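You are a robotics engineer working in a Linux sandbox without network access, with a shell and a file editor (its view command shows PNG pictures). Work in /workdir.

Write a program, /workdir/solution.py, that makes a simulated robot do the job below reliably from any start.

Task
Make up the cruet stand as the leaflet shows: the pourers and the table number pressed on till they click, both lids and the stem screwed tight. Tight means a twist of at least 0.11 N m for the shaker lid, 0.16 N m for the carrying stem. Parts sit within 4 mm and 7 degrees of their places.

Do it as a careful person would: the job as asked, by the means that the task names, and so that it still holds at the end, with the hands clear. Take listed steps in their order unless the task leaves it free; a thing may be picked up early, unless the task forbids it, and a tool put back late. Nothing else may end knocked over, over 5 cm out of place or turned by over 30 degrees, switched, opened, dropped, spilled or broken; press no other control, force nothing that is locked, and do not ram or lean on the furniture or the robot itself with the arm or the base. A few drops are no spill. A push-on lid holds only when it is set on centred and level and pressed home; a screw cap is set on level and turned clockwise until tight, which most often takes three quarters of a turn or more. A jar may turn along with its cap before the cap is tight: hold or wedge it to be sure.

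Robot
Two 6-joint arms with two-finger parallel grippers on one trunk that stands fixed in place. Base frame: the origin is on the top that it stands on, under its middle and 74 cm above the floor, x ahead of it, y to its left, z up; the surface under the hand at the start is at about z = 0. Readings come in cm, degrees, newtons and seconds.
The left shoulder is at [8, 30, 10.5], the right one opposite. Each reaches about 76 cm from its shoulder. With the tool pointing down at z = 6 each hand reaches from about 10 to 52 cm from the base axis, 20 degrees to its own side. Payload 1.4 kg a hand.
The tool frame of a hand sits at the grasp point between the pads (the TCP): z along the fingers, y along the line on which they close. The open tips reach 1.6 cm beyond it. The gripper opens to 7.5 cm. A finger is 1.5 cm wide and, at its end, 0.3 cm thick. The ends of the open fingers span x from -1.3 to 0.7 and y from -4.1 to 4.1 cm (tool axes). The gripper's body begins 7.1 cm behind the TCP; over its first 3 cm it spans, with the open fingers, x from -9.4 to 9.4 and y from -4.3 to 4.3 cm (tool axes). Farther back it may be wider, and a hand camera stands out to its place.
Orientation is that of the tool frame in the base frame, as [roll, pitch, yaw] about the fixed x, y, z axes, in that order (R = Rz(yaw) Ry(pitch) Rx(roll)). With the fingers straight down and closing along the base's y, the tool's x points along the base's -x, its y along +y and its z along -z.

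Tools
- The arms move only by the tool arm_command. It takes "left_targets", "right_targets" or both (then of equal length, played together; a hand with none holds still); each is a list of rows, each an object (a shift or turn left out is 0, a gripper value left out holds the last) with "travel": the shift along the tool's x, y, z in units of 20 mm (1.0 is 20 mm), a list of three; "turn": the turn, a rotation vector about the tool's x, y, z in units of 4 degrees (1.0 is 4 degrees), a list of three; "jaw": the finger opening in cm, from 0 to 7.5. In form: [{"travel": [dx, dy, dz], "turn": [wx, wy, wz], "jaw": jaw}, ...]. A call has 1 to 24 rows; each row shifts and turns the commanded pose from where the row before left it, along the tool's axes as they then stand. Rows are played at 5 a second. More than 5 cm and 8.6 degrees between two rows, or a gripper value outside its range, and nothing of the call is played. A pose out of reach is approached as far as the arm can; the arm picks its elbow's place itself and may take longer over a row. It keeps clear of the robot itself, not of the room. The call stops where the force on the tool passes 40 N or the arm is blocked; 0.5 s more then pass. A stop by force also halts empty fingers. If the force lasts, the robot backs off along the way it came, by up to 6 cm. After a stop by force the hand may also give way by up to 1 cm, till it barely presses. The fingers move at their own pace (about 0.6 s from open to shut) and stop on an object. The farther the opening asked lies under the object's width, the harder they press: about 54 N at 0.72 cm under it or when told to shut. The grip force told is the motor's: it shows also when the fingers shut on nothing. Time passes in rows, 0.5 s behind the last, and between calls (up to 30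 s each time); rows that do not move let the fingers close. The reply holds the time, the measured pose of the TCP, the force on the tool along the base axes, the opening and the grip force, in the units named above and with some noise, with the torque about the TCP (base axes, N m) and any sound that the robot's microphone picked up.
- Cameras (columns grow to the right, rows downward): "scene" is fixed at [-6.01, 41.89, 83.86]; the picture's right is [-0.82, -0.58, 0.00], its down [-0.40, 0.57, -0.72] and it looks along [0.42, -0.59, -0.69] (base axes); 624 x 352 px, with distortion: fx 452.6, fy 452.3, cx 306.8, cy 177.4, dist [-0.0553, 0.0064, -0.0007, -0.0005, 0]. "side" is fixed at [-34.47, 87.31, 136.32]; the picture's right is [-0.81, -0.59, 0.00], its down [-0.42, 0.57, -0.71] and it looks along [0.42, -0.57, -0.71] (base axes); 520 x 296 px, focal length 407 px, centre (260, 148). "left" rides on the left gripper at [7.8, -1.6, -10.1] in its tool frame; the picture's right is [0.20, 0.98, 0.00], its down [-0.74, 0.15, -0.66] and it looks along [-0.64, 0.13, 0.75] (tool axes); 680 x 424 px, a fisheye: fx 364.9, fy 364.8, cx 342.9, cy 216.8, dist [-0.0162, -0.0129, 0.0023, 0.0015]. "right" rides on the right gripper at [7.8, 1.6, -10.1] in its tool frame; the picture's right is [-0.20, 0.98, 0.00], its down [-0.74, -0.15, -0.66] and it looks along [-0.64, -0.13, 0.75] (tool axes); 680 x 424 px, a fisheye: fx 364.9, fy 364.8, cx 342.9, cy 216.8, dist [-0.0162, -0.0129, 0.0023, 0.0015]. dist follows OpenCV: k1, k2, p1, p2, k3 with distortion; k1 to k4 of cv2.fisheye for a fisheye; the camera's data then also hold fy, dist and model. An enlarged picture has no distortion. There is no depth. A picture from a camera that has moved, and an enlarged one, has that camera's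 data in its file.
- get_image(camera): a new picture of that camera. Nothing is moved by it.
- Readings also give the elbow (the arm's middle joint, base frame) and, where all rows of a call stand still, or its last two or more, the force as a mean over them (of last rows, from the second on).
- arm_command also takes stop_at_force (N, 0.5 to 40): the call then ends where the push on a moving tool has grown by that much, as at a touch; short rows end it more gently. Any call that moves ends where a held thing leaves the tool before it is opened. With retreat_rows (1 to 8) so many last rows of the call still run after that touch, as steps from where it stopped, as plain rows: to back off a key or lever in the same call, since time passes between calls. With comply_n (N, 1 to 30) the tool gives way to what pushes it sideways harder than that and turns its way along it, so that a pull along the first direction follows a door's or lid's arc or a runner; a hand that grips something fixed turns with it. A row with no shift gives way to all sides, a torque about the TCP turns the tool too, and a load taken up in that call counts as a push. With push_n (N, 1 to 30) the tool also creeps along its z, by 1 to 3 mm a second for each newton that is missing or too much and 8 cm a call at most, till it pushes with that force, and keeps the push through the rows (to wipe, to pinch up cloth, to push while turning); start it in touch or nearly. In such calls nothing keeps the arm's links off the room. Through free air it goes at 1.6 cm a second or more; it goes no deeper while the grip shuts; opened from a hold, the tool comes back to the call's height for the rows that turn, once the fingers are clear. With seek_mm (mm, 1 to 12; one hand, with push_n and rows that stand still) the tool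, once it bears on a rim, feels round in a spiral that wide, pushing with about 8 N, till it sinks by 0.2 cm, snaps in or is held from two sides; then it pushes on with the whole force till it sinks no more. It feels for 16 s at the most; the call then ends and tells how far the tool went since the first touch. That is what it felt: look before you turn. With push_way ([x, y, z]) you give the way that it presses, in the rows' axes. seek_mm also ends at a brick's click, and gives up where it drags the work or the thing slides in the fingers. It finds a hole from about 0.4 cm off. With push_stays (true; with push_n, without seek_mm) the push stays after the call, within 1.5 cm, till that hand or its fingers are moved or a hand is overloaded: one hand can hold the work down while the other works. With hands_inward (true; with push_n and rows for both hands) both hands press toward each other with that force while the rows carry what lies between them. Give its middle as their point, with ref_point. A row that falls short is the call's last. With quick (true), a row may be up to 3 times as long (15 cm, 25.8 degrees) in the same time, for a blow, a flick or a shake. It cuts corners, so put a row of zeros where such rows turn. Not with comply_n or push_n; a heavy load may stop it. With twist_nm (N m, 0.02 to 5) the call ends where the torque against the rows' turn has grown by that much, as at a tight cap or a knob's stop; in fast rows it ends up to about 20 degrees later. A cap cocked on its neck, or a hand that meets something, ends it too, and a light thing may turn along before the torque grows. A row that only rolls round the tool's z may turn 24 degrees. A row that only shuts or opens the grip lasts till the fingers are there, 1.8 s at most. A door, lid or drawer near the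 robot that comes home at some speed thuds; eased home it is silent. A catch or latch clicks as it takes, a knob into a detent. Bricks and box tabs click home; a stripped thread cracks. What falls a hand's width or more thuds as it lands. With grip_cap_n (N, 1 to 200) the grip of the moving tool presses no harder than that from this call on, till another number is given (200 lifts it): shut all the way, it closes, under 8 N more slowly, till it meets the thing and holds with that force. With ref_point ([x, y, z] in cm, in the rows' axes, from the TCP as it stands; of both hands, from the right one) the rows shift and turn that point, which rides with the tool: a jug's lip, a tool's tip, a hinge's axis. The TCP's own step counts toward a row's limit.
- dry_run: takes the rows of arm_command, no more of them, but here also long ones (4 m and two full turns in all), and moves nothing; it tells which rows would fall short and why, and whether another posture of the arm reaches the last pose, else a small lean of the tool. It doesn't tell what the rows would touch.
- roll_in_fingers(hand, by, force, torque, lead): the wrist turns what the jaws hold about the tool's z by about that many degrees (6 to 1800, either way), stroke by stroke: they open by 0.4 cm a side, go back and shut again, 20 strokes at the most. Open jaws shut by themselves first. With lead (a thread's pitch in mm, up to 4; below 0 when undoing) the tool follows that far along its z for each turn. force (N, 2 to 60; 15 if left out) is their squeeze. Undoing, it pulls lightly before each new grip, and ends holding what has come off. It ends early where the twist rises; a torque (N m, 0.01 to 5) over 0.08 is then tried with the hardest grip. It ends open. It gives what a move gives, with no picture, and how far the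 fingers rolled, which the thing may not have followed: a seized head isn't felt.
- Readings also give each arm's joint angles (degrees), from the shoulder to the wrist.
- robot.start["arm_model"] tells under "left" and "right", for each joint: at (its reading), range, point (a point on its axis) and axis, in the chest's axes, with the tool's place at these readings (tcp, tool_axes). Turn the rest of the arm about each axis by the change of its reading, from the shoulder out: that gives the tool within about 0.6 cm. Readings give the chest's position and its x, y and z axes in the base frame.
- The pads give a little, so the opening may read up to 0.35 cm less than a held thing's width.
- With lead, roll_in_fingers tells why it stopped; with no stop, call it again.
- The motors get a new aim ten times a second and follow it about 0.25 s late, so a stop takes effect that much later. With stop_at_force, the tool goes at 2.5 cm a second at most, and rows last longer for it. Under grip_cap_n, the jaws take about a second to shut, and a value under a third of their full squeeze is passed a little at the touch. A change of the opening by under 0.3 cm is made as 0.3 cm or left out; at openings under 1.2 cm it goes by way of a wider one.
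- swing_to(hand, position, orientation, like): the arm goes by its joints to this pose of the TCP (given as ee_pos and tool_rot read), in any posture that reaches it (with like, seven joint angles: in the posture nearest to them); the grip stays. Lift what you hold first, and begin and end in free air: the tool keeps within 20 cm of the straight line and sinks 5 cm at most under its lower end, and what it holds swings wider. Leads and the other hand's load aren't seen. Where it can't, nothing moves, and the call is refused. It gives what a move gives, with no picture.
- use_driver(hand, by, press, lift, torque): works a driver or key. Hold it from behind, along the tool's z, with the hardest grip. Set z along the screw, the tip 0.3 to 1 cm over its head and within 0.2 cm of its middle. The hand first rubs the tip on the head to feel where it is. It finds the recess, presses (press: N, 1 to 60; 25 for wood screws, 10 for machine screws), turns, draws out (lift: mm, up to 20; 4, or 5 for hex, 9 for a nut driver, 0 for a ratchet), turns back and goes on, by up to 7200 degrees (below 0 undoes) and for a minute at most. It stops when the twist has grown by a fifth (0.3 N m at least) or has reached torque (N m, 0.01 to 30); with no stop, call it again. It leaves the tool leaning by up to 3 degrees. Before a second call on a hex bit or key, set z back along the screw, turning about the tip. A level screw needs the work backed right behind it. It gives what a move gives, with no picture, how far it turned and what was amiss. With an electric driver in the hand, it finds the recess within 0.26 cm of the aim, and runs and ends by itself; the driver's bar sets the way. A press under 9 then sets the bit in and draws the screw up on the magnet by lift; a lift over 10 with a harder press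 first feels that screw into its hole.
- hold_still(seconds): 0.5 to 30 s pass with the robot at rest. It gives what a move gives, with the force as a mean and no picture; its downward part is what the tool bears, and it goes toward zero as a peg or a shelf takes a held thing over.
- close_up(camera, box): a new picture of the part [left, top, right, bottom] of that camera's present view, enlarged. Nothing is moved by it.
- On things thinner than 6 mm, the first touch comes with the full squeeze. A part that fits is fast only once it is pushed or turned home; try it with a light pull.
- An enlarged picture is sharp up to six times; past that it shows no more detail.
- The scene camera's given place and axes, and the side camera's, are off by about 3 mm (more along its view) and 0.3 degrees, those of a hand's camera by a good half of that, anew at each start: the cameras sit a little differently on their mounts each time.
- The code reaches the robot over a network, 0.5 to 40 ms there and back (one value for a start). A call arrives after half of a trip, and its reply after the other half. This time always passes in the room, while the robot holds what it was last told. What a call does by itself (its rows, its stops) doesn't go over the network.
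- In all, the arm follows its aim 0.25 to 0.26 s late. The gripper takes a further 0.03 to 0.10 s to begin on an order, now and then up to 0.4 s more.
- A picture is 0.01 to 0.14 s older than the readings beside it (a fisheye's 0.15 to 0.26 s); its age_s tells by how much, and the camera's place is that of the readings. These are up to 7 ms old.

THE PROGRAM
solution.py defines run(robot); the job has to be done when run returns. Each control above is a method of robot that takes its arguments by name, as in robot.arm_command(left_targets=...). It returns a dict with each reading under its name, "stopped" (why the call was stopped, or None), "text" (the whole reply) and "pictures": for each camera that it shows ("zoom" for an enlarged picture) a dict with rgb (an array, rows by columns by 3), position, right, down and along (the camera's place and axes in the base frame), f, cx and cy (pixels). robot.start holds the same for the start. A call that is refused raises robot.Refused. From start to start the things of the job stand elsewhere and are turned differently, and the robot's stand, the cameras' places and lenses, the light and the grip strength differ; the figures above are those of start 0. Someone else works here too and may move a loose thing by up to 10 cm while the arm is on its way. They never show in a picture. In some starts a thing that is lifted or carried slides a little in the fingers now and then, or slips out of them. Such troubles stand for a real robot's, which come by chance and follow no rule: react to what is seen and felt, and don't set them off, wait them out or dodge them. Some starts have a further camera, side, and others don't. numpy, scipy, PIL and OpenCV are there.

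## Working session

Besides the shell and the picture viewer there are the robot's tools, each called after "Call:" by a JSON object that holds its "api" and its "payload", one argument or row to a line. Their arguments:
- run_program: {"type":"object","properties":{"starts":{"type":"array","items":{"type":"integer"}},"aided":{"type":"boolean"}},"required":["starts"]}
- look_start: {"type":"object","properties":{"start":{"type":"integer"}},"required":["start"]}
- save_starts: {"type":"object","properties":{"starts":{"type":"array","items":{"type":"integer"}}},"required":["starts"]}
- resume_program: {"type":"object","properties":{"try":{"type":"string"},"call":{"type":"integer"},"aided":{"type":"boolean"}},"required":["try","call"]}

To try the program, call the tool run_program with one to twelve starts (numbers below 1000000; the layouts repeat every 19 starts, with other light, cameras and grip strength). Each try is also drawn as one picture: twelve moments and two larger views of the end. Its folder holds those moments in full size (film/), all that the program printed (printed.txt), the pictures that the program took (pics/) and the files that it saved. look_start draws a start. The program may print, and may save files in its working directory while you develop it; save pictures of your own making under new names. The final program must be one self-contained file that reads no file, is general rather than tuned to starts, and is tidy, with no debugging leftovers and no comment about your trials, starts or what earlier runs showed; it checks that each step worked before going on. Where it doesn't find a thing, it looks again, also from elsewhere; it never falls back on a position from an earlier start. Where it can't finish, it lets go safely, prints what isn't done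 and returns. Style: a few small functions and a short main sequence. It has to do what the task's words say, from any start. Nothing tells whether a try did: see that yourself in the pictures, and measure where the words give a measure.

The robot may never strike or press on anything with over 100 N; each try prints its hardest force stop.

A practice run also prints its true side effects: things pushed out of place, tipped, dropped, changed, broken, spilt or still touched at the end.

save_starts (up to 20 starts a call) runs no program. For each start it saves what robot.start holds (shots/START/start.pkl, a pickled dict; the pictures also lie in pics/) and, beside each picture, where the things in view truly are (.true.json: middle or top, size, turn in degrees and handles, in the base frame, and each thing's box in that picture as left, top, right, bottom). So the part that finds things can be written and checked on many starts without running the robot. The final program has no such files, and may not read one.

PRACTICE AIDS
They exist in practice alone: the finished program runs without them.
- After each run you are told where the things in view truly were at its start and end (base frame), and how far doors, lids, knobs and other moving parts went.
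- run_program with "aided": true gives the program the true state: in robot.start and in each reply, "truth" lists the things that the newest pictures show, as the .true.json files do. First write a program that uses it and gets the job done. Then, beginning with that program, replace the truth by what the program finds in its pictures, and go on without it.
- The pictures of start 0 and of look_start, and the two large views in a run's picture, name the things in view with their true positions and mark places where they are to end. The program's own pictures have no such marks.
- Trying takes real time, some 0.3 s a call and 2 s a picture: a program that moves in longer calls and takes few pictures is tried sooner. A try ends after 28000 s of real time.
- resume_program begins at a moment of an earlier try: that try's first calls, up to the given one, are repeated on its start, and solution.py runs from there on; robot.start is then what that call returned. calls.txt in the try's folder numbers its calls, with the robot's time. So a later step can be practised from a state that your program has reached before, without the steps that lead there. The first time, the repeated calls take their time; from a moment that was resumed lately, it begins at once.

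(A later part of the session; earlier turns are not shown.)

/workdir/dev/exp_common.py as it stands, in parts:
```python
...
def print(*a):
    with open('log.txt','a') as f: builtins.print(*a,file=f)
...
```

Call:
{"api": "run_program", "payload": {
  "starts": [210,211,212,213,214,215,216,217,218,219,220,221]
}}

```text
start 210: the program ran to its end; ended at 1447 s after 879 calls; force stops 0; side effects: none; picture: runs/032_start210/film.png
truly, at the start (base frame, cm): cruet stand base middle [38.0, -22.5, 1.3], turned -90.0 degrees; small oil cruet middle [45.8, 9.7, 5.7], turned -90.0 degrees; small vinegar cruet middle [47.9, -1.0, 5.7], turned -116.0 degrees; glazed salt shaker middle [37.9, -41.7, 3.4], turned 52.0 degrees; glazed pepper shaker middle [36.6, -53.7, 3.4], turned -92.0 degrees; toothpick holder middle [26.9, 4.1, 3.7], turned -90.0 degrees; cruet pourer middle [35.8, 9.6, 3.3], turned -90.0 degrees; cruet pourer middle [49.3, -16.7, 1.3], turned -6.0 degrees; shaker lid middle [27.9, -45.4, 1.4], turned -92.0 degrees; shaker lid middle [27.6, -53.4, 1.4], turned -92.0 degrees; carrying stem middle [45.9, -59.1, 7.6], turned -92.0 degrees; table number middle [49.4, -25.4, 0.9], turned -137.0 degrees; cruet tray middle [37.2, -52.7, 1.1], turned -92.0 degrees; cruet tray middle [36.9, 4.6, 0.9], turned -90.0 degrees; burger press plunger middle [6.0, -97.0, 30.2], slid to -0.0 (shut 0.0, open 8.5); salad spinner basket middle [35.0, -100.5, 16.9], turned to -0.0 degrees (shut 0.0, open 360.0)
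truly, at the end (base frame, cm): cruet stand base middle [38.1, -22.5, 1.3], turned -90.0 degrees; small oil cruet middle [41.3, -16.4, 6.2], turned -79.0 degrees; small vinegar cruet middle [41.2, -28.8, 6.2], turned -100.0 degrees; glazed salt shaker middle [34.4, -16.3, 3.9], turned -6.0 degrees; glazed pepper shaker middle [34.2, -28.6, 3.9], turned 153.0 degrees; toothpick holder middle [34.2, -22.6, 4.2], turned -125.0 degrees; cruet pourer middle [41.3, -16.4, 13.0], turned -90.0 degrees; cruet pourer middle [41.2, -28.8, 13.0], turned -91.0 degrees; shaker lid middle [34.4, -16.3, 6.9], turned 91.0 degrees; shaker lid middle [34.2, -28.6, 6.9], turned 28.0 degrees; carrying stem middle [41.1, -22.6, 8.6], turned -31.0 degrees; table number middle [41.1, -22.6, 17.1], turned 90.0 degrees; cruet tray middle [37.2, -52.7, 1.1], turned -92.0 degrees; cruet tray middle [36.9, 4.6, 0.9], turned -90.0 degrees; leaflet middle [64.7, -22.7, 13.3], turned -89.0 degrees
truly, parts that move: burger press plunger slides from 0 (shut) to 85 (open) mm: -0 at the start, -0 to -0 on the way, -0 at the end; salad spinner basket turns from 0 (shut) to 360 (open) degrees: -0 at the start, -0 to -0 on the way, -0 at the end

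start 211: the program ran to its end; ended at 1435 s after 923 calls; force stops 0; side effects: none; picture: runs/032_start211/film.png
truly, at the start (base frame, cm): cruet stand base middle [38.0, -22.5, 1.3], turned -90.0 degrees; small oil cruet middle [45.8, 9.8, 5.7], turned -86.0 degrees; small vinegar cruet middle [46.5, -1.2, 5.7], turned -86.0 degrees; glazed salt shaker middle [37.6, -41.4, 3.4], turned -42.0 degrees; glazed pepper shaker middle [36.3, -53.5, 3.4], turned -91.0 degrees; toothpick holder middle [27.2, 3.0, 3.7], turned -86.0 degrees; cruet pourer middle [35.8, 9.1, 3.3], turned -86.0 degrees; cruet pourer middle [36.6, -1.9, 3.3], turned -86.0 degrees; shaker lid middle [27.4, -45.4, 1.4], turned -91.0 degrees; shaker lid middle [27.3, -53.4, 1.4], turned -91.0 degrees; carrying stem middle [45.8, -58.6, 7.6], turned -91.0 degrees; table number middle [50.6, -16.7, 0.9], turned 6.0 degrees; leaflet middle [64.5, -22.5, 13.3], turned -90.0 degrees; cruet tray middle [36.9, -52.5, 1.1], turned -91.0 degrees; cruet tray middle [37.2, 4.2, 0.9], turned -86.0 degrees
truly, at the end (base frame, cm): cruet stand base middle [38.0, -22.5, 1.3], turned -90.0 degrees; small oil cruet middle [41.0, -16.4, 6.2], turned -88.0 degrees; small vinegar cruet middle [41.0, -28.8, 6.2], turned -105.0 degrees; glazed salt shaker middle [34.3, -16.2, 3.9], turned -94.0 degrees; glazed pepper shaker middle [34.2, -28.6, 3.9], turned 89.0 degrees; toothpick holder middle [34.0, -22.6, 4.2], turned -131.0 degrees; cruet pourer middle [41.0, -16.4, 13.0], turned -92.0 degrees; cruet pourer middle [41.0, -28.8, 13.0], turned -91.0 degrees; shaker lid middle [34.2, -28.6, 6.9], turned -161.0 degrees; shaker lid middle [34.3, -16.2, 6.9], turned 88.0 degrees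; carrying stem middle [41.0, -22.5, 8.6], turned -26.0 degrees; table number middle [41.0, -22.5, 17.1], turned 91.0 degrees; cruet tray middle [36.9, -52.5, 1.1], turned -91.0 degrees; cruet tray middle [37.3, 3.9, 0.9], turned -86.0 degrees; leaflet middle [64.5, -22.5, 13.3], turned -90.0 degrees

start 212: the program ran to its end; ended at 2440 s after 1305 calls; force stops 0; side effects: none; picture: runs/032_start212/film.png
truly, at the start (base frame, cm): cruet stand base middle [38.0, -2.5, 1.3], turned -90.0 degrees; small oil cruet middle [46.2, 31.2, 5.7], turned -92.0 degrees; small vinegar cruet middle [50.3, 7.5, 5.3], turned 96.0 degrees; glazed salt shaker middle [39.9, -22.1, 3.4], turned 176.0 degrees; glazed pepper shaker middle [35.7, -32.8, 3.4], turned -89.0 degrees; toothpick holder middle [27.0, 26.4, 3.7], turned -92.0 degrees; cruet pourer middle [36.2, 31.6, 3.3], turned -92.0 degrees; cruet pourer middle [50.1, 1.2, 1.3], turned -167.0 degrees; shaker lid middle [26.6, -24.9, 1.4], turned -89.0 degrees; shaker lid middle [26.7, -32.9, 1.4], turned -89.0 degrees; carrying stem middle [45.3, -37.7, 7.6], turned -89.0 degrees; table number middle [47.0, -21.4, 1.3], turned -23.0 degrees; cruet tray middle [37.0, 26.5, 0.9], turned -92.0 degrees; cruet tray middle [36.2, -31.8, 1.1], turned -89.0 degrees; leaflet middle [65.3, -3.3, 13.3], turned -91.0 degrees; spray arm tray middle [30.0, 40.5, -24.4], turned -90.0 degrees
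truly, at the end (base frame, cm): cruet stand base middle [38.0, -2.5, 1.3], turned -90.0 degrees; small oil cruet middle [41.0, 3.6, 6.2], turned -119.0 degrees; small vinegar cruet middle [41.0, -8.6, 6.2], turned 167.0 degrees; glazed salt shaker middle [34.3, 3.6, 3.9], turned 138.0 degrees; glazed pepper shaker middle [34.2, -8.6, 3.9], turned -136.0 degrees; toothpick holder middle [34.1, -2.6, 4.2], turned -138.0 degrees; cruet pourer middle [41.0, 3.6, 13.0], turned -90.0 degrees; cruet pourer middle [41.0, -8.6, 13.0], turned -90.0 degrees; shaker lid middle [34.3, 3.6, 6.9], turned 125.0 degrees; shaker lid middle [34.2, -8.6, 6.9], turned 51.0 degrees; carrying stem middle [41.0, -2.5, 8.6], turned -180.0 degrees; table number middle [41.0, -2.5, 17.1], turned 91.0 degrees; cruet tray middle [36.2, -31.8, 1.1], turned -89.0 degrees; cruet tray middle [37.0, 26.5, 0.9], turned -92.0 degrees; salad spinner basket middle [35.0, -80.5, 16.9], turned to -0.0 degrees (shut 0.0, open 360.0); salad spinner lid middle [34.5, -80.5, 25.5], turned to -0.0 degrees (shut 0.0, open 105.0)
truly, parts that move: salad spinner lid turns from 0 (shut) to 105 (open) degrees: -0 at the start, -0 to -0 on the way, -0 at the end; salad spinner basket turns from 0 (shut) to 360 (open) degrees: -0 at the start, -0 to -0 on the way, -0 at the end

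start 213: the program ran to its end; ended at 1572 s after 968 calls; force stops 0; side effects: none; picture: runs/032_start213/film.png
truly, at the start (base frame, cm): cruet stand base middle [38.0, -22.5, 1.3], turned -90.0 degrees; small oil cruet middle [47.0, 10.0, 5.7], turned -90.0 degrees; small vinegar cruet middle [49.1, -3.2, 5.7], turned 61.0 degrees; glazed salt shaker middle [39.2, -41.1, 3.4], turned -118.0 degrees; glazed pepper shaker middle [36.2, -52.2, 3.4], turned -90.0 degrees; toothpick holder middle [28.0, 4.5, 3.7], turned -90.0 degrees; cruet pourer middle [37.0, 10.0, 3.3], turned -90.0 degrees; cruet pourer middle [37.0, -1.0, 3.3], turned -90.0 degrees; shaker lid middle [27.3, -44.2, 1.4], turned -90.0 degrees; shaker lid middle [27.2, -52.2, 1.4], turned -90.0 degrees; carrying stem middle [45.7, -57.3, 7.6], turned -90.0 degrees; table number middle [51.4, -30.4, 0.9], turned 117.0 degrees; cruet tray middle [36.8, -51.2, 1.1], turned -90.0 degrees; cruet tray middle [38.0, 5.0, 0.9], turned -90.0 degrees; burger press plunger middle [6.0, -97.0, 30.2], slid to -0.0 (shut 0.0, open 8.5); salad spinner basket middle [35.0, -100.5, 16.9], turned to -0.0 degrees (shut 0.0, open 360.0)
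truly, at the end (base frame, cm): cruet stand base middle [38.0, -22.5, 1.3], turned -90.0 degrees; small oil cruet middle [40.9, -16.3, 6.2], turned -107.0 degrees; small vinegar cruet middle [41.1, -28.8, 6.2], turned 33.0 degrees; glazed salt shaker middle [34.3, -16.3, 3.9], turned 174.0 degrees; glazed pepper shaker middle [34.2, -28.6, 3.9], turned -103.0 degrees; toothpick holder middle [34.2, -22.5, 4.2], turned -137.0 degrees; cruet pourer middle [40.9, -16.3, 13.0], turned -90.0 degrees; cruet pourer middle [41.1, -28.8, 13.0], turned -89.0 degrees; shaker lid middle [34.3, -16.3, 6.9], turned 71.0 degrees; shaker lid middle [34.2, -28.6, 6.9], turned 39.0 degrees; carrying stem middle [41.0, -22.4, 8.6], turned -24.0 degrees; table number middle [41.0, -22.4, 17.1], turned 93.0 degrees; cruet tray middle [36.8, -51.2, 1.1], turned -90.0 degrees; cruet tray middle [38.0, 4.8, 0.9], turned -90.0 degrees; leaflet middle [65.2, -23.5, 13.3], turned -90.0 degrees
truly, parts that move: burger press plunger slides from 0 (shut) to 85 (open) mm: -0 at the start, -0 to -0 on the way, -0 at the end; salad spinner basket turns from 0 (shut) to 360 (open) degrees: -0 at the start, -0 to -0 on the way, -0 at the end

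start 214: the program ran to its end; ended at 1656 s after 999 calls; force stops 0; side effects: none; picture: runs/032_start214/film.png
truly, at the start (base frame, cm): cruet stand base middle [38.0, -22.5, 1.3], turned -90.0 degrees; small oil cruet middle [46.2, 9.1, 5.7], turned -92.0 degrees; small vinegar cruet middle [45.9, -1.9, 5.7], turned -92.0 degrees; glazed salt shaker middle [37.0, -43.9, 3.4], turned -92.0 degrees; glazed pepper shaker middle [36.7, -51.9, 3.4], turned -92.0 degrees; toothpick holder middle [27.1, 4.2, 3.7], turned -92.0 degrees; cruet pourer middle [36.2, 9.4, 3.3], turned -92.0 degrees; cruet pourer middle [46.0, -7.6, 1.7], turned 162.0 degrees; shaker lid middle [28.0, -43.6, 1.4], turned -92.0 degrees; shaker lid middle [27.8, -51.6, 1.4], turned -92.0 degrees; carrying stem middle [46.1, -57.2, 7.6], turned -92.0 degrees; table number middle [46.4, -41.2, 1.4], turned 139.0 degrees; cruet tray middle [37.3, -50.9, 1.1], turned -92.0 degrees; cruet tray middle [37.1, 4.4, 0.9], turned -92.0 degrees; spray arm tray middle [30.0, 20.5, -24.4], turned -90.0 degrees; burger press plunger middle [6.0, -97.0, 30.2], slid to -0.0 (shut 0.0, open 8.5)
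truly, at the end (base frame, cm): cruet stand base middle [38.1, -22.5, 1.3], turned -89.0 degrees; small oil cruet middle [41.0, -16.4, 6.2], turned -102.0 degrees; small vinegar cruet middle [41.3, -28.8, 6.2], turned -66.0 degrees; glazed salt shaker middle [34.3, -16.4, 3.9], turned -126.0 degrees; glazed pepper shaker middle [34.4, -28.7, 3.9], turned -100.0 degrees; toothpick holder middle [34.2, -22.6, 4.2], turned -126.0 degrees; cruet pourer middle [41.0, -16.4, 13.0], turned -91.0 degrees; cruet pourer middle [41.3, -28.8, 13.0], turned -92.0 degrees; shaker lid middle [34.3, -16.4, 6.9], turned 96.0 degrees; shaker lid middle [34.4, -28.7, 6.9], turned 93.0 degrees; carrying stem middle [41.1, -22.5, 8.6], turned -26.0 degrees; table number middle [41.1, -22.5, 17.1], turned 91.0 degrees; cruet tray middle [37.7, -51.2, 1.1], turned -92.0 degrees; cruet tray middle [37.4, 4.4, 0.9], turned -92.0 degrees; leaflet middle [64.5, -22.5, 13.3], turned -90.0 degrees
truly, parts that move: burger press plunger slides from 0 (shut) to 85 (open) mm: -0 at the start, -0 to -0 on the way, -0 at the end; salad spinner basket turns from 0 (shut) to 360 (open) degrees: -0 at the start, -0 to -0 on the way, -0 at the end

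start 215: the program ran to its end; ended at 1527 s after 957 calls; force stops 0; side effects: none; picture: runs/032_start215/film.png
truly, at the start (base frame, cm): cruet stand base middle [38.0, -22.5, 1.3], turned -90.0 degrees; small oil cruet middle [47.0, 10.0, 5.7], turned -90.0 degrees; small vinegar cruet middle [47.0, -1.0, 5.7], turned -90.0 degrees; glazed salt shaker middle [37.5, -43.0, 3.4], turned -90.0 degrees; glazed pepper shaker middle [37.5, -51.0, 3.4], turned -90.0 degrees; toothpick holder middle [28.0, 4.5, 3.7], turned -90.0 degrees; cruet pourer middle [37.0, 10.0, 3.3], turned -90.0 degrees; cruet pourer middle [37.0, -1.0, 3.3], turned -90.0 degrees; shaker lid middle [28.5, -43.0, 1.4], turned -90.0 degrees; shaker lid middle [28.5, -51.0, 1.4], turned -90.0 degrees; carrying stem middle [47.0, -56.0, 7.6], turned -90.0 degrees; table number middle [49.0, -41.0, 1.3], turned -166.0 degrees; cruet tray middle [38.0, -50.0, 1.1], turned -90.0 degrees; cruet tray middle [38.0, 5.0, 0.9], turned -90.0 degrees; spray arm tray middle [30.0, 20.5, -24.4], turned -90.0 degrees; salad spinner basket middle [35.0, -100.5, 16.9], turned to -0.0 degrees (shut 0.0, open 360.0)
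truly, at the end (base frame, cm): cruet stand base middle [38.0, -22.5, 1.3], turned -90.0 degrees; small oil cruet middle [41.1, -16.3, 6.2], turned -83.0 degrees; small vinegar cruet middle [41.1, -28.8, 6.2], turned -106.0 degrees; glazed salt shaker middle [34.2, -16.2, 3.9], turned -152.0 degrees; glazed pepper shaker middle [34.2, -28.6, 3.9], turned -123.0 degrees; toothpick holder middle [34.1, -22.5, 4.2], turned -127.0 degrees; cruet pourer middle [41.1, -28.8, 13.0], turned -90.0 degrees; cruet pourer middle [41.1, -16.3, 13.0], turned -90.0 degrees; shaker lid middle [34.2, -16.2, 6.9], turned 55.0 degrees; shaker lid middle [34.2, -28.6, 6.9], turned 92.0 degrees; carrying stem middle [41.0, -22.5, 8.6], turned -18.0 degrees; table number middle [41.0, -22.5, 17.1], turned 91.0 degrees; cruet tray middle [38.0, -50.0, 1.1], turned -90.0 degrees; cruet tray middle [38.0, 5.0, 0.9], turned -90.0 degrees; leaflet middle [64.5, -22.5, 13.3], turned -90.0 degrees
truly, parts that move: salad spinner basket turns from 0 (shut) to 360 (open) degrees: -0 at the start, -0 to -0 on the way, -0 at the end

start 216: the program ran to its end; ended at 1630 s after 942 calls; force stops 0; side effects: none; picture: runs/032_start216/film.png
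truly, at the start (base frame, cm): cruet stand base middle [38.0, -2.5, 1.3], turned -90.0 degrees; small oil cruet middle [46.2, 29.7, 5.7], turned -91.0 degrees; small vinegar cruet middle [46.3, 16.0, 5.7], turned -101.0 degrees; glazed salt shaker middle [37.5, -23.0, 3.4], turned -90.0 degrees; glazed pepper shaker middle [37.5, -31.0, 3.4], turned -90.0 degrees; toothpick holder middle [27.1, 24.6, 3.7], turned -91.0 degrees; cruet pourer middle [36.2, 29.9, 3.3], turned -91.0 degrees; cruet pourer middle [49.9, -5.8, 1.3], turned -143.0 degrees; shaker lid middle [28.5, -23.0, 1.4], turned -90.0 degrees; shaker lid middle [28.5, -31.0, 1.4], turned -90.0 degrees; carrying stem middle [47.0, -36.0, 7.6], turned -90.0 degrees; table number middle [48.8, -21.9, 1.3], turned 160.0 degrees; cruet tray middle [38.0, -30.0, 1.1], turned -90.0 degrees; cruet tray middle [37.1, 24.9, 0.9], turned -91.0 degrees; leaflet middle [64.9, 0.8, 13.3], turned -89.0 degrees
truly, at the end (base frame, cm): cruet stand base middle [38.1, -2.6, 1.3], turned -91.0 degrees; small oil cruet middle [41.1, 3.5, 6.2], turned 149.0 degrees; small vinegar cruet middle [41.1, -8.9, 6.2], turned -72.0 degrees; glazed salt shaker middle [34.5, 3.6, 3.9], turned 127.0 degrees; glazed pepper shaker middle [34.2, -8.6, 3.9], turned -129.0 degrees; toothpick holder middle [34.1, -2.6, 4.2], turned -137.0 degrees; cruet pourer middle [41.1, 3.5, 13.0], turned -93.0 degrees; cruet pourer middle [41.1, -8.9, 13.0], turned -90.0 degrees; shaker lid middle [34.5, 3.6, 6.9], turned 13.0 degrees; shaker lid middle [34.2, -8.6, 6.9], turned 68.0 degrees; carrying stem middle [41.1, -2.6, 8.6], turned -31.0 degrees; table number middle [41.1, -2.6, 17.1], turned 90.0 degrees; cruet tray middle [38.0,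 -30.0, 1.1], turned -90.0 degrees; cruet tray middle [37.1, 24.9, 0.9], turned -91.0 degrees; salad spinner lid middle [34.5, -80.5, 25.5], turned to -0.0 degrees (shut 0.0, open 105.0); salad spinner basket middle [35.0, -80.5, 16.9], turned to -0.0 degrees (shut 0.0, open 360.0)
truly, parts that move: salad spinner lid turns from 0 (shut) to 105 (open) degrees: -0 at the start, -0 to -0 on the way, -0 at the end; salad spinner basket turns from 0 (shut) to 360 (open) degrees: -0 at the start, -0 to -0 on the way, -0 at the end

start 217: the program ran to its end; ended at 1554 s after 951 calls; force stops 0; side effects: none; picture: runs/032_start217/film.png
truly, at the start (base frame, cm): cruet stand base middle [38.0, -22.5, 1.3], turned -90.0 degrees; small oil cruet middle [47.0, 10.0, 5.7], turned -90.0 degrees; small vinegar cruet middle [47.0, -1.0, 5.7], turned -90.0 degrees; glazed salt shaker middle [37.9, -41.1, 3.4], turned -23.0 degrees; glazed pepper shaker middle [37.5, -51.0, 3.4], turned -90.0 degrees; toothpick holder middle [28.0, 4.5, 3.7], turned -90.0 degrees; cruet pourer middle [37.0, 10.0, 3.3], turned -90.0 degrees; cruet pourer middle [37.0, -1.0, 3.3], turned -90.0 degrees; shaker lid middle [28.5, -43.0, 1.4], turned -90.0 degrees; shaker lid middle [28.5, -51.0, 1.4], turned -90.0 degrees; carrying stem middle [47.0, -56.0, 7.6], turned -90.0 degrees; table number middle [51.4, -39.2, 1.6], turned 66.0 degrees; cruet tray middle [38.0, -50.0, 1.1], turned -90.0 degrees; cruet tray middle [38.0, 5.0, 0.9], turned -90.0 degrees; burger press plunger middle [6.0, -97.0, 30.2], slid to -0.0 (shut 0.0, open 8.5); salad spinner basket middle [35.0, -100.5, 16.9], turned to -0.0 degrees (shut 0.0, open 360.0)
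truly, at the end (base frame, cm): cruet stand base middle [38.1, -22.5, 1.3], turned -90.0 degrees; small oil cruet middle [41.2, -16.4, 6.2], turned -80.0 degrees; small vinegar cruet middle [41.0, -28.8, 6.2], turned -25.0 degrees; glazed salt shaker middle [34.4, -16.3, 3.9], turned -69.0 degrees; glazed pepper shaker middle [34.2, -28.6, 3.9], turned -108.0 degrees; toothpick holder middle [34.2, -22.4, 4.2], turned -125.0 degrees; cruet pourer middle [41.0, -28.8, 13.0], turned -90.0 degrees; cruet pourer middle [41.2, -16.4, 13.0], turned -91.0 degrees; shaker lid middle [34.4, -16.3, 6.9], turned 119.0 degrees; shaker lid middle [34.2, -28.6, 6.9], turned 92.0 degrees; carrying stem middle [41.1, -22.5, 8.6], turned -28.0 degrees; table number middle [41.1, -22.5, 17.1], turned 90.0 degrees; cruet tray middle [37.8, -50.3, 1.1], turned -91.0 degrees; cruet tray middle [38.0, 5.0, 0.9], turned -90.0 degrees; leaflet middle [64.5, -22.5, 13.3], turned -90.0 degrees
truly, parts that move: burger press plunger slides from 0 (shut) to 85 (open) mm: -0 at the start, -0 to -0 on the way, -0 at the end; salad spinner basket turns from 0 (shut) to 360 (open) degrees: -0 at the start, -0 to -0 on the way, -0 at the end

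start 218: the program ran to its end; ended at 1560 s after 942 calls; force stops 0; side effects: none; picture: runs/032_start218/film.png
truly, at the start (base frame, cm): cruet stand base middle [38.0, -22.5, 1.3], turned -90.0 degrees; small oil cruet middle [46.4, 8.8, 5.7], turned -90.0 degrees; small vinegar cruet middle [46.4, -2.2, 5.7], turned -90.0 degrees; glazed salt shaker middle [39.8, -38.9, 3.4], turned -105.0 degrees; glazed pepper shaker middle [37.4, -50.8, 3.4], turned -90.0 degrees; toothpick holder middle [27.4, 3.3, 3.7], turned -90.0 degrees; cruet pourer middle [36.4, 8.8, 3.3], turned -90.0 degrees; cruet pourer middle [50.9, -11.6, 1.3], turned -74.0 degrees; shaker lid middle [28.4, -42.8, 1.4], turned -90.0 degrees; shaker lid middle [28.4, -50.8, 1.4], turned -90.0 degrees; carrying stem middle [46.8, -55.9, 7.6], turned -90.0 degrees; table number middle [51.2, -44.1, 1.3], turned -25.0 degrees; cruet tray middle [37.9, -49.8, 1.1], turned -90.0 degrees; cruet tray middle [37.4, 3.8, 0.9], turned -90.0 degrees; burger press plunger middle [6.0, -97.0, 30.2], slid to -0.0 (shut 0.0, open 8.5); salad spinner basket middle [35.0, -100.5, 16.9], turned to -0.0 degrees (shut 0.0, open 360.0)
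truly, at the end (base frame, cm): cruet stand base middle [38.1, -22.5, 1.3], turned -90.0 degrees; small oil cruet middle [41.0, -16.3, 6.2], turned -88.0 degrees; small vinegar cruet middle [41.1, -28.6, 6.2], turned -62.0 degrees; glazed salt shaker middle [34.4, -16.3, 3.9], turned 169.0 degrees; glazed pepper shaker middle [34.2, -28.5, 3.9], turned 159.0 degrees; toothpick holder middle [34.2, -22.5, 4.2], turned -126.0 degrees; cruet pourer middle [41.0, -16.3, 13.0], turned -91.0 degrees; cruet pourer middle [41.1, -28.6, 13.0], turned -90.0 degrees; shaker lid middle [34.4, -16.3, 6.9], turned 66.0 degrees; shaker lid middle [34.2, -28.5, 6.9], turned 50.0 degrees; carrying stem middle [41.1, -22.5, 8.6], turned -31.0 degrees; table number middle [41.1, -22.5, 17.1], turned 89.0 degrees; cruet tray middle [37.8, -49.8, 1.1], turned -90.0 degrees; cruet tray middle [37.5, 3.8, 0.9], turned -90.0 degrees; leaflet middle [64.5, -22.5, 13.3], turned -90.0 degrees
truly, parts that move: burger press plunger slides from 0 (shut) to 85 (open) mm: -0 at the start, -0 to -0 on the way, -0 at the end; salad spinner basket turns from 0 (shut) to 360 (open) degrees: -0 at the start, -0 to -0 on the way, -0 at the end

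start 219: the program ran to its end; ended at 1741 s after 1029 calls; force stops 0; side effects: none; picture: runs/032_start219/film.png
truly, at the start (base frame, cm): cruet stand base middle [38.0, -22.5, 1.3], turned -90.0 degrees; small oil cruet middle [47.0, 10.0, 5.7], turned -90.0 degrees; small vinegar cruet middle [47.0, -1.0, 5.7], turned -90.0 degrees; glazed salt shaker middle [49.0, -30.7, 3.0], turned -17.0 degrees; glazed pepper shaker middle [36.1, -50.9, 3.4], turned -88.0 degrees; toothpick holder middle [28.0, 4.5, 3.7], turned -90.0 degrees; cruet pourer middle [37.0, 10.0, 3.3], turned -90.0 degrees; cruet pourer middle [51.5, -9.1, 1.4], turned -103.0 degrees; shaker lid middle [26.7, -43.2, 1.4], turned -88.0 degrees; shaker lid middle [27.1, -51.2, 1.4], turned -88.0 degrees; carrying stem middle [45.8, -55.5, 7.6], turned -88.0 degrees; table number middle [43.9, -37.9, 1.5], turned 117.0 degrees; cruet tray middle [36.5, -49.8, 1.1], turned -88.0 degrees; cruet tray middle [38.0, 5.0, 0.9], turned -90.0 degrees; spray arm tray middle [30.0, 20.5, -24.4], turned -90.0 degrees; salad spinner basket middle [35.0, -100.5, 16.9], turned to -0.0 degrees (shut 0.0, open 360.0)
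truly, at the end (base frame, cm): cruet stand base middle [38.2, -22.6, 1.3], turned -90.0 degrees; small oil cruet middle [41.3, -16.4, 6.2], turned -103.0 degrees; small vinegar cruet middle [41.3, -28.8, 6.2], turned -153.0 degrees; glazed salt shaker middle [34.5, -16.4, 3.9], turned -85.0 degrees; glazed pepper shaker middle [34.5, -28.7, 3.9], turned -166.0 degrees; toothpick holder middle [34.2, -22.7, 4.2], turned -132.0 degrees; cruet pourer middle [41.3, -16.4, 13.0], turned -92.0 degrees; cruet pourer middle [41.3, -28.8, 13.0], turned -89.0 degrees; shaker lid middle [34.5, -16.4, 6.9], turned 63.0 degrees; shaker lid middle [34.5, -28.7, 6.9], turned 68.0 degrees; carrying stem middle [41.2, -22.6, 8.6], turned -31.0 degrees; table number middle [41.2, -22.6, 17.1], turned 91.0 degrees; cruet tray middle [36.5, -49.8, 1.1], turned -88.0 degrees; leaflet middle [65.0, -25.2, 13.3], turned -90.0 degrees; cruet tray middle [38.0, 5.0, 0.9], turned -90.0 degrees
truly, parts that move: salad spinner basket turns from 0 (shut) to 360 (open) degrees: -0 at the start, -0 to -0 on the way, -0 at the end

start 220: the program ran to its end; ended at 1596 s after 1016 calls; force stops 0; side effects: none; picture: runs/032_start220/film.png
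truly, at the start (base frame, cm): cruet stand base middle [38.0, -22.5, 1.3], turned -90.0 degrees; small oil cruet middle [47.0, 10.0, 5.7], turned -90.0 degrees; small vinegar cruet middle [47.0, -1.0, 5.7], turned -90.0 degrees; glazed salt shaker middle [37.7, -44.1, 3.4], turned -32.0 degrees; glazed pepper shaker middle [37.3, -50.9, 3.4], turned -90.0 degrees; toothpick holder middle [28.0, 4.5, 3.7], turned -90.0 degrees; cruet pourer middle [37.0, 10.0, 3.3], turned -90.0 degrees; cruet pourer middle [49.7, -13.0, 1.3], turned -60.0 degrees; shaker lid middle [28.3, -43.0, 1.4], turned -90.0 degrees; shaker lid middle [28.3, -51.0, 1.4], turned -90.0 degrees; carrying stem middle [46.8, -55.9, 7.6], turned -90.0 degrees; table number middle [50.5, -24.0, 0.9], turned 154.0 degrees; cruet tray middle [37.8, -49.9, 1.1], turned -90.0 degrees; cruet tray middle [38.0, 5.0, 0.9], turned -90.0 degrees; spray arm tray middle [30.0, 20.5, -24.4], turned -90.0 degrees; burger press plunger middle [6.0, -97.0, 30.2], slid to -0.0 (shut 0.0, open 8.5)
truly, at the end (base frame, cm): cruet stand base middle [38.0, -22.5, 1.3], turned -90.0 degrees; small oil cruet middle [41.1, -16.3, 6.2], turned -102.0 degrees; small vinegar cruet middle [41.2, -28.6, 6.2], turned -45.0 degrees; glazed salt shaker middle [34.3, -16.3, 3.9], turned -82.0 degrees; glazed pepper shaker middle [34.2, -28.6, 3.9], turned -120.0 degrees; toothpick holder middle [34.1, -22.6, 4.2], turned -128.0 degrees; cruet pourer middle [41.1, -16.3, 13.0], turned -91.0 degrees; cruet pourer middle [41.2, -28.6, 13.0], turned -91.0 degrees; shaker lid middle [34.3, -16.3, 6.9], turned 64.0 degrees; shaker lid middle [34.2, -28.6, 6.9], turned 76.0 degrees; carrying stem middle [41.0, -22.5, 8.6], turned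 -21.0 degrees; table number middle [41.0, -22.5, 17.1], turned 90.0 degrees; cruet tray middle [37.8, -49.9, 1.1], turned -90.0 degrees; cruet tray middle [38.0, 5.0, 0.9], turned -90.0 degrees; leaflet middle [64.5, -22.5, 13.3], turned -90.0 degrees
truly, parts that move: burger press plunger slides from 0 (shut) to 85 (open) mm: -0 at the start, -0 to -0 on the way, -0 at the end; salad spinner basket turns from 0 (shut) to 360 (open) degrees: -0 at the start, -0 to -0 on the way, -0 at the end

start 221: the program ran to its end; ended at 1875 s after 1206 calls; force stops 0; side effects: none; picture: runs/032_start221/film.png
truly, at the start (base frame, cm): cruet stand base middle [38.0, -22.5, 1.3], turned -90.0 degrees; small oil cruet middle [45.4, 9.8, 5.7], turned -88.0 degrees; small vinegar cruet middle [47.6, -1.0, 5.7], turned -60.0 degrees; glazed salt shaker middle [38.1, -41.2, 3.4], turned -151.0 degrees; glazed pepper shaker middle [36.3, -53.1, 3.4], turned -85.0 degrees; toothpick holder middle [26.6, 3.6, 3.7], turned -88.0 degrees; cruet pourer middle [35.4, 9.4, 3.3], turned -88.0 degrees; cruet pourer middle [50.6, -11.0, 1.3], turned -120.0 degrees; shaker lid middle [26.6, -46.0, 1.4], turned -85.0 degrees; shaker lid middle [27.3, -53.9, 1.4], turned -85.0 degrees; carrying stem middle [46.2, -57.3, 7.6], turned -85.0 degrees; table number middle [47.4, -40.8, 1.3], turned 46.0 degrees; cruet tray middle [36.7, -52.1, 1.1], turned -85.0 degrees; cruet tray middle [36.5, 4.4, 0.9], turned -88.0 degrees; salad spinner basket middle [35.0, -100.5, 16.9], turned to -0.0 degrees (shut 0.0, open 360.0); burger press plunger middle [6.0, -97.0, 30.2], slid to -0.0 (shut 0.0, open 8.5)
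truly, at the end (base frame, cm): cruet stand base middle [38.1, -22.5, 1.3], turned -90.0 degrees; small oil cruet middle [41.2, -16.3, 6.2], turned -100.0 degrees; small vinegar cruet middle [41.0, -28.8, 6.2], turned -13.0 degrees; glazed salt shaker middle [34.4, -16.3, 3.9], turned 103.0 degrees; glazed pepper shaker middle [34.3, -28.6, 3.9], turned 39.0 degrees; toothpick holder middle [34.2, -22.5, 4.2], turned -130.0 degrees; cruet pourer middle [41.2, -16.3, 13.0], turned -90.0 degrees; cruet pourer middle [41.0, -28.8, 13.0], turned -90.0 degrees; shaker lid middle [34.4, -16.3, 6.9], turned 18.0 degrees; shaker lid middle [34.3, -28.6, 6.9], turned -107.0 degrees; carrying stem middle [41.1, -22.5, 8.6], turned -23.0 degrees; table number middle [41.1, -22.5, 17.1], turned 92.0 degrees; cruet tray middle [36.7, -52.1, 1.1], turned -85.0 degrees; cruet tray middle [36.7, 4.4, 0.9], turned -88.0 degrees; leaflet middle [64.5, -22.5, 13.3], turned -90.0 degrees
truly, parts that move: salad spinner basket turns from 0 (shut) to 360 (open) degrees: -0 at the start, -0 to -0 on the way, -0 at the end; burger press plunger slides from 0 (shut) to 85 (open) mm: -0 at the start, -0 to -0 on the way, -0 at the end
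```

```bash
cd /workdir; md5sum solution.py dev/final_v12.py; for d in runs/032*; do echo "$d: $(cat $d/printed.txt)"; done; ls runs/032_start212 runs/032_start212/film; ls runs/032_start212/pics | wc -l; head -c 1500 runs/032_start212/calls.txt
```

```text
ddb8082d0b04840fe4ed8ce89262aa6b  solution.py
ddb8082d0b04840fe4ed8ce89262aa6b  dev/final_v12.py
runs/032_start210: 
runs/032_start211: 
runs/032_start212: 
runs/032_start213: 
runs/032_start214: 
runs/032_start215: 
runs/032_start216: 
runs/032_start217: 
runs/032_start218: 
runs/032_start219: 
runs/032_start220: 
runs/032_start221: 
runs/032_start212:
calls.txt
film
film.png
pics
printed.txt
solution.py

runs/032_start212/film:
00_0s.png
01_89s.png
02_150s.png
03_253s.png
04_376s.png
05_569s.png
06_828s.png
07_1170s.png
08_1525s.png
09_1878s.png
10_2194s.png
11_2440s.png
1096
1 0.5 s close_up
2 0.6 s close_up
3 0.7 s close_up
4 3.4 s arm_command
5 5.7 s arm_command
6 38.4 s arm_command
7 38.4 s get_image
8 41.5 s arm_command
9 41.5 s get_image
10 44.5 s arm_command
11 44.5 s get_image
12 47.6 s arm_command
13 47.6 s get_image
14 47.9 s close_up
15 48.0 s close_up
16 48.0 s close_up
17 79.1 s arm_command
18 83.8 s arm_command
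19 83.8 s get_image
20 84.3 s get_image
21 84.7 s close_up
22 89.5 s get_image
23 89.5 s close_up
24 89.7 s close_up
25 114.1 s arm_command
26 119.4 s arm_command
27 121.1 s arm_command
28 125.5 s arm_command
29 125.5 s get_image
30 125.5 s close_up
31 127.6 s arm_command
32 127.6 s get_image
33 130.8 s arm_command
34 130.8 s get_image
35 133.1 s arm_command
36 134.4 s arm_command
37 136.3 s arm_command
38 136.3 s get_image
39 142.1 s arm_command
40 144.2 s arm_command
41 146.1 s arm_command
42 147.6 s arm_command
43 148.5 s arm_command
44 150.0 s arm_command
45 151.3 s arm_command
46 153.0 s arm_command
47 153.0 s get_image
48 153.1 s close_up
49 155.0 s arm_command
50 160.2 s arm_command
51 160.2 s get_image
52 160.4 s get_image
53 160.9 s close_up
54 166.2 s get_image
55 166.3 s close_up
56 178.8 s arm_command
57 182.0 s arm_command
58 182.0 s get_image
59 182.1 s close_up
60 186.0 s arm_command
61 186.0 s get_image
62 188.4 s arm_command
63 188.4 s get_image
64 191.2 s arm_command
65 191.2 s get_image
66 193.3 s arm_command
67 194.6 s arm_command
68 196.5 s arm_command
69 196.5 s get_image
70 202.2 s arm_command
71 204.1 s
```

View /workdir/runs/032_start212/film.png

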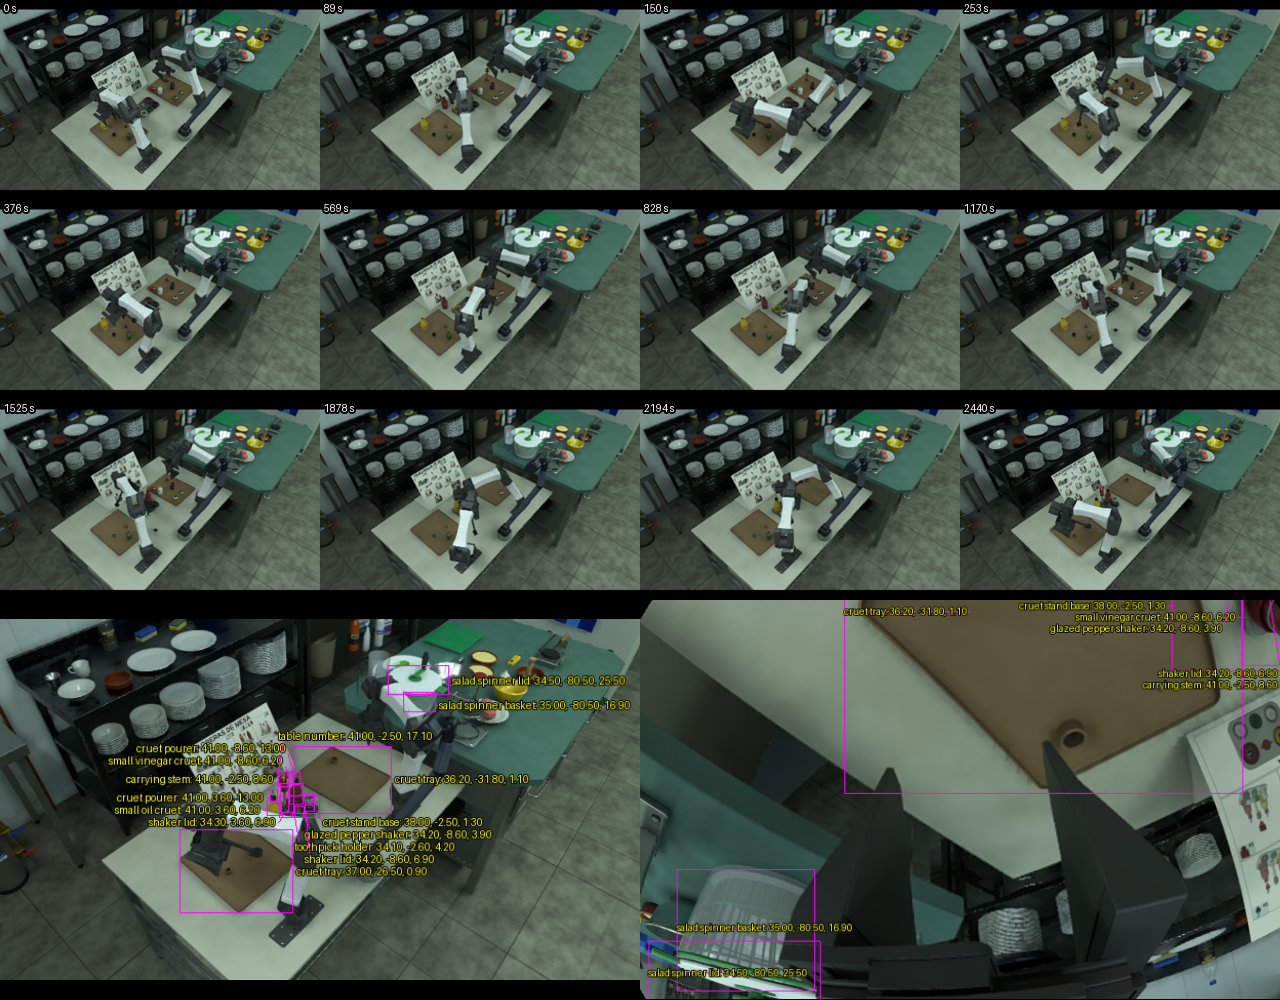

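```bash
cd /workdir; cat mont.py; ls runs/032_start212/pics | grep png | tr '\n' ' ' | head -c 6000; echo; python3 - <<'EOF'
L=[l.split() for l in open('/workdir/runs/032_start212/calls.txt')]
s=''
for l in L[:760]:
    c={'arm_command':'a','get_image':'G','close_up':'z'}.get(l[3],'?')
    if int(l[0])%40==1: s+='\n%4s %7s '%(l[0],l[1])
    s+=c
print(s)
EOF
```

```text
import sys, cv2, numpy as np
out=sys.argv[1]; cols=int(sys.argv[2]); sc=float(sys.argv[3]); fs=sys.argv[4:]
ims=[cv2.imread(f) for f in fs]
ims=[cv2.resize(i,None,fx=sc,fy=sc,interpolation=cv2.INTER_CUBIC if sc>1 else cv2.INTER_AREA) for i in ims]
h=max(i.shape[0] for i in ims); w=max(i.shape[1] for i in ims)
rows=(len(ims)+cols-1)//cols
M=np.zeros((rows*h,cols*w,3),np.uint8)
for k,(i,f) in enumerate(zip(ims,fs)):
    r,c=divmod(k,cols); M[r*h:r*h+i.shape[0],c*w:c*w+i.shape[1]]=i
    cv2.putText(M,f.split('/')[-1][:-4],(c*w+3,r*h+14),0,0.45,(0,255,255),1)
cv2.imwrite(out,M)
000_left.png 000_right.png 000_scene.png 000_side.png 001_zoom.png 002_zoom.png 003_zoom.png 009_left.png 011_left.png 014_right.png 016_right.png 017_zoom.png 018_zoom.png 019_zoom.png 023_left.png 024_right.png 026_zoom.png 027_left.png 029_zoom.png 030_zoom.png 037_right.png 038_zoom.png 041_right.png 043_right.png 048_right.png 059_right.png 060_zoom.png 064_left.png 065_right.png 066_zoom.png 067_right.png 068_zoom.png 072_right.png 073_zoom.png 075_right.png 078_right.png 080_right.png 084_right.png 089_left.png 090_right.png 091_zoom.png 092_zoom.png 094_right.png 095_zoom.png 096_zoom.png 099_right.png 1000_right.png 1001_zoom.png 1002_zoom.png 100_zoom.png 1010_right.png 1018_right.png 101_zoom.png 1026_right.png 1034_right.png 103_right.png 1042_right.png 104_zoom.png 1050_right.png 1059_right.png 105_zoom.png 1067_right.png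 1075_right.png 107_right.png 1083_right.png 108_zoom.png 1091_right.png 109_zoom.png 1102_right.png 1113_right.png 1127_right.png 1128_zoom.png 1129_zoom.png 112_right.png 1131_right.png 1133_right.png 1137_right.png 113_zoom.png 1140_left.png 1141_right.png 1142_zoom.png 1143_zoom.png 1145_right.png 1146_zoom.png 1147_zoom.png 1149_right.png 114_zoom.png 1150_zoom.png 1151_zoom.png 1153_right.png 1154_zoom.png 1155_zoom.png 1163_right.png 1171_right.png 1179_right.png 1187_right.png 1195_right.png 1204_right.png 1212_right.png 1220_right.png 1231_right.png 1242_right.png 1257_right.png 1258_zoom.png 1260_right.png 1262_right.png 1266_right.png 1270_left.png 1271_right.png 1272_zoom.png 1273_zoom.png 1276_right.png 1277_zoom.png 1278_zoom.png 1280_right.png 1281_zoom.png 1282_zoom.png 1284_right.png 1285_zoom.png 1286_zoom.png 1288_right.png 1289_zoom.png 1290_zoom.png 1296_right.png 1297_zoom.png 1298_zoom.png 1302_left.png 1303_right.png 1304_zoom.png 1305_right.png 1306_zoom.png 1307_zoom.png 1309_right.png 1310_zoom.png 1311_zoom.png 1314_right.png 1316_right.png 1318_right.png 1322_right.png 1327_left.png 1328_right.png 1329_zoom.png 1330_zoom.png 1332_right.png 1333_zoom.png 1334_zoom.png 1336_right.png 1337_zoom.png 1338_zoom.png 1340_right.png 1341_zoom.png 1342_zoom.png 1344_right.png 1345_zoom.png 1346_zoom.png 1348_right.png 1349_zoom.png 1350_zoom.png 151_right.png 159_left.png 161_right.png 162_zoom.png 163_zoom.png 164_zoom.png 165_left.png 166_right.png 167_zoom.png 169_left.png 172_left.png 174_right.png 176_right.png 177_zoom.png 180_left.png 182_left.png 184_right.png 186_right.png 187_zoom.png 188_zoom.png 192_left.png 193_right.png 194_zoom.png 196_left.png 198_left.png 200_right.png 202_right.png 203_zoom.png 206_left.png 208_left.png 210_right.png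 213_right.png 214_zoom.png 215_zoom.png 216_right.png 218_zoom.png 219_zoom.png 220_left.png 221_right.png 222_zoom.png 224_left.png 226_left.png 228_right.png 230_right.png 231_zoom.png 234_left.png 236_left.png 238_right.png 240_right.png 241_zoom.png 242_zoom.png 247_left.png 248_right.png 249_zoom.png 251_left.png 253_left.png 255_right.png 257_right.png 258_zoom.png 261_left.png 263_left.png 265_right.png 267_right.png 268_zoom.png 269_zoom.png 270_left.png 272_zoom.png 273_zoom.png 274_left.png 275_right.png 276_zoom.png 278_left.png 280_left.png 283_right.png 285_right.png 286_zoom.png 288_left.png 290_left.png 292_right.png 294_right.png 295_zoom.png 296_zoom.png 301_left.png 302_right.png 303_zoom.png 305_left.png 307_left.png 309_right.png 311_right.png 312_zoom.png 315_left.png 317_left.png 319_right.png 321_right.png 322_zoom.png 323_zoom.png 324_left.png 326_zoom.png 330_left.png 331_zoom.png 334_left.png 336_left.png 340_left.png 348_left.png 349_zoom.png 354_left.png 355_right.png 356_zoom.png 358_left.png 361_left.png 363_right.png 365_right.png 366_zoom.png 367_right.png 368_zoom.png 369_zoom.png 373_left.png 374_zoom.png 379_left.png 380_right.png 381_zoom.png 385_left.png 387_left.png 389_right.png 391_right.png 392_zoom.png 394_left.png 396_left.png 398_right.png 400_right.png 401_zoom.png 402_zoom.png 403_right.png 405_zoom.png 409_left.png 410_zoom.png 411_zoom.png 413_left.png 415_left.png 419_left.png 423_right.png 424_left.png 425_zoom.png 426_zoom.png 428_left.png 429_zoom.png 430_zoom.png 432_left.png 433_zoom.png 434_zoom.png 435_left.png 436_zoom.png 437_zoom.png 439_left.png 440_zoom.png 441_zoom.png 442_left.png 443_zoom.png 444_zoom.png 447_left.png 448_zoom.png 449_zoom.png 450_left.png 451_zoom.png 452_zoom.png 460_left.png 468_left.png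 476_left.png 485_left.png 493_left.png 501_left.png 509_left.png 518_left.png 526_left.png 534_left.png 542_left.png 551_left.png 559_left.png 567_left.png 575_left.png 583_left.png 594_left.png 595_zoom.png 596_zoom.png 598_left.png 600_left.png 604_left.png 607_right.png 608_left.png 609_zoom.png 610_zoom.png 612_left.png 613_zoom.png 614_zoom.png 616_left.png 617_zoom.png 618_zoom.png 620_left.png 621_zoom.png 622_zoom.png 624_left.png 625_zoom.png 626_zoom.png 628_left.png 629_zoom.png 630_zoom.png 636_left.png 637_zoom.png 638_zoom.png 644_right.png 645_zoom.png 647_right.png 649_right.png 653_right.png 657_left.png 658_right.png 659_zoom.png 660_zoom.png 662_right.png 663_zoom.png 664_zoom.png 666_right.png 667_zoom.png 668_zoom.png 670_right.png 671_zoom.png 672_zoom.png 678_right.png 679_zoom.png 680_zoom.png 683_left.png 684_zoom.png 685_zoom.png 687_left.png 689_left.png 693_left.png 698_right.png 699_left.png 700_zoom.png 701_zoom.png 703_left.png 704_zoom.png 705_zoom.png 707_left.png 708_zoom.png 709_zoom.png 720_left.png 722_right.png 724_zoom.png 725_zoom.png 726_zoom.png 728_left.png 730_left.png 732_left.png 741_zoom.png 742_zoom.png 743_zoom.png 746_zoom.png 747_zoom.png 748_zoom.png 752_left.png 753_right.png 754_zoom.png 755_left.png 756_zoom.png 757_zoom.png 759_left.png 760_zoom.png 761_zoom.png 764_left.png 766_left.png 770_left.png 775_right.png 776_left.png 777_zoom.png 778_zoom.png 780_left.png 781_zoom.png 782_zoom.png 784_left.png 785_zoom.png 786_zoom.png 788_left.png 789_zoom.png 790_zoom.png 792_

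   1     0.5 zzzaaaGaGaGaGzzzaaGGzGzzaaaaGzaGaGaaaGaa
  41   146.1 aaaaaaGzaaGGzGzaaGzaGaGaGaaaGaaaGGzzaGzz
  81   216.1 aGzzaGzzaGzzaGzzaaaaaaaaaaaaaaaaaaaaaaaa
 121   270.0 aaaaaaaaGaaaaaaGaGzzzGGzaGaGaGaGzaGaGaGa
 161   344.3 GzzaaGGzaGaGaGaGzaGaGaGaGzzGzzGGzaGaGaGa
 201   469.4 GzaGaGaGaGzzaaaGGzaGaGaGaGzaGaGaGaGzzGzz
 241   632.4 GGzaGaGaGaGzaGaGaGaGzzaaaGGzaGaGaGaGzaGa
 281   748.7 GaGaGzzGzaaaGzaGaGaaaGaaaaaaaGzaaaaGGzaG
 321   873.8 aGaGaGzGzzaaaGzaaaaGGzaaGaGaGaGzaGaGaGaG
 361   967.5 zzGzaaaGzzaGaGaaaGaaaGGzzaGzzaGzzGzzaGzz
 401  1049.1 GzzaGzzGzzaaaaaaaGaaaaaaaGaaaaaaaGaaaaaa
 441  1116.5 aGaaaaaaaGaaaaaaaGaaaaaaaGaaaaaaaGaaaaaa
 481  1188.5 aGaaaaaaaGaaaaaaaGaaaaaaaGaaaaaaaGaaaaaa
 521  1261.1 aGaaaaaaaGaaaaaaaGaaaaaaaaaGzzaGaGaaaGaa
 561  1333.0 GGzzaGzzaGzzaGzzaGzzaGzzaaaaaGzzaaaaGzaG
 601  1381.1 aGaaaGaaaGGzzaGzzaGzzaGzzaaaaaGzzaaGzzaG
 641  1435.4 aGaaaGaaaGGzzaGzzaGzzaaaaaaaaaaGaGazzzaG
 681  1494.0 aGaGaaaaaaaazzzaazzzaaGGzGzzaGzzaaGaGaaa
 721  1552.7 GaaaaGGzzaGzzaGzzaGzzaGzzaGzzaaaaaaaaaaa
```

```bash
cd /workdir/runs/032_start212/pics; python3 /workdir/mont.py /workdir/tmp/m.png 4 .72 090_right.png 091_zoom.png 094_right.png 095_zoom.png 099_right.png 100_zoom.png 103_right.png 104_zoom.png 107_right.png 108_zoom.png 112_right.png 113_zoom.png 114_zoom.png 151_right.png 159_left.png 161_right.png 162_zoom.png 163_zoom.png 164_zoom.png 165_left.png; python3 /workdir/mont.py /workdir/tmp/a.png 4 .72 330_left.png 331_zoom.png 336_left.png 340_left.png 348_left.png 349_zoom.png 373_left.png 374_zoom.png 409_left.png 410_zoom.png 415_left.png 419_left.png 447_left.png 448_zoom.png 460_left.png 468_left.png 534_left.png 583_left.png 594_left.png 595_zoom.png; sed -n 96,140p ../calls.txt | tr '\n' ';'
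```

```text
96 226.2 s close_up;97 229.1 s arm_command;98 230.6 s arm_command;99 232.1 s arm_command;100 233.3 s arm_command;101 235.7 s arm_command;102 237.8 s arm_command;103 239.3 s arm_command;104 240.8 s arm_command;105 242.1 s arm_command;106 244.4 s arm_command;107 246.3 s arm_command;108 247.8 s arm_command;109 249.3 s arm_command;110 250.6 s arm_command;111 252.9 s arm_command;112 254.8 s arm_command;113 256.4 s arm_command;114 257.9 s arm_command;115 259.2 s arm_command;116 261.5 s arm_command;117 263.4 s arm_command;118 264.9 s arm_command;119 266.4 s arm_command;120 267.7 s arm_command;121 270.0 s arm_command;122 272.3 s arm_command;123 273.8 s arm_command;124 275.3 s arm_command;125 279.8 s arm_command;126 281.4 s arm_command;127 282.7 s arm_command;128 286.8 s arm_command;129 286.8 s get_image;130 288.4 s arm_command;131 289.7 s arm_command;132 291.2 s arm_command;133 292.5 s arm_command;134 294.2 s arm_command;135 297.1 s arm_command;136 297.1 s get_image;137 301.4 s arm_command;138 301.4 s get_image;139 302.1 s close_up;140 302.4 s close_up;
```

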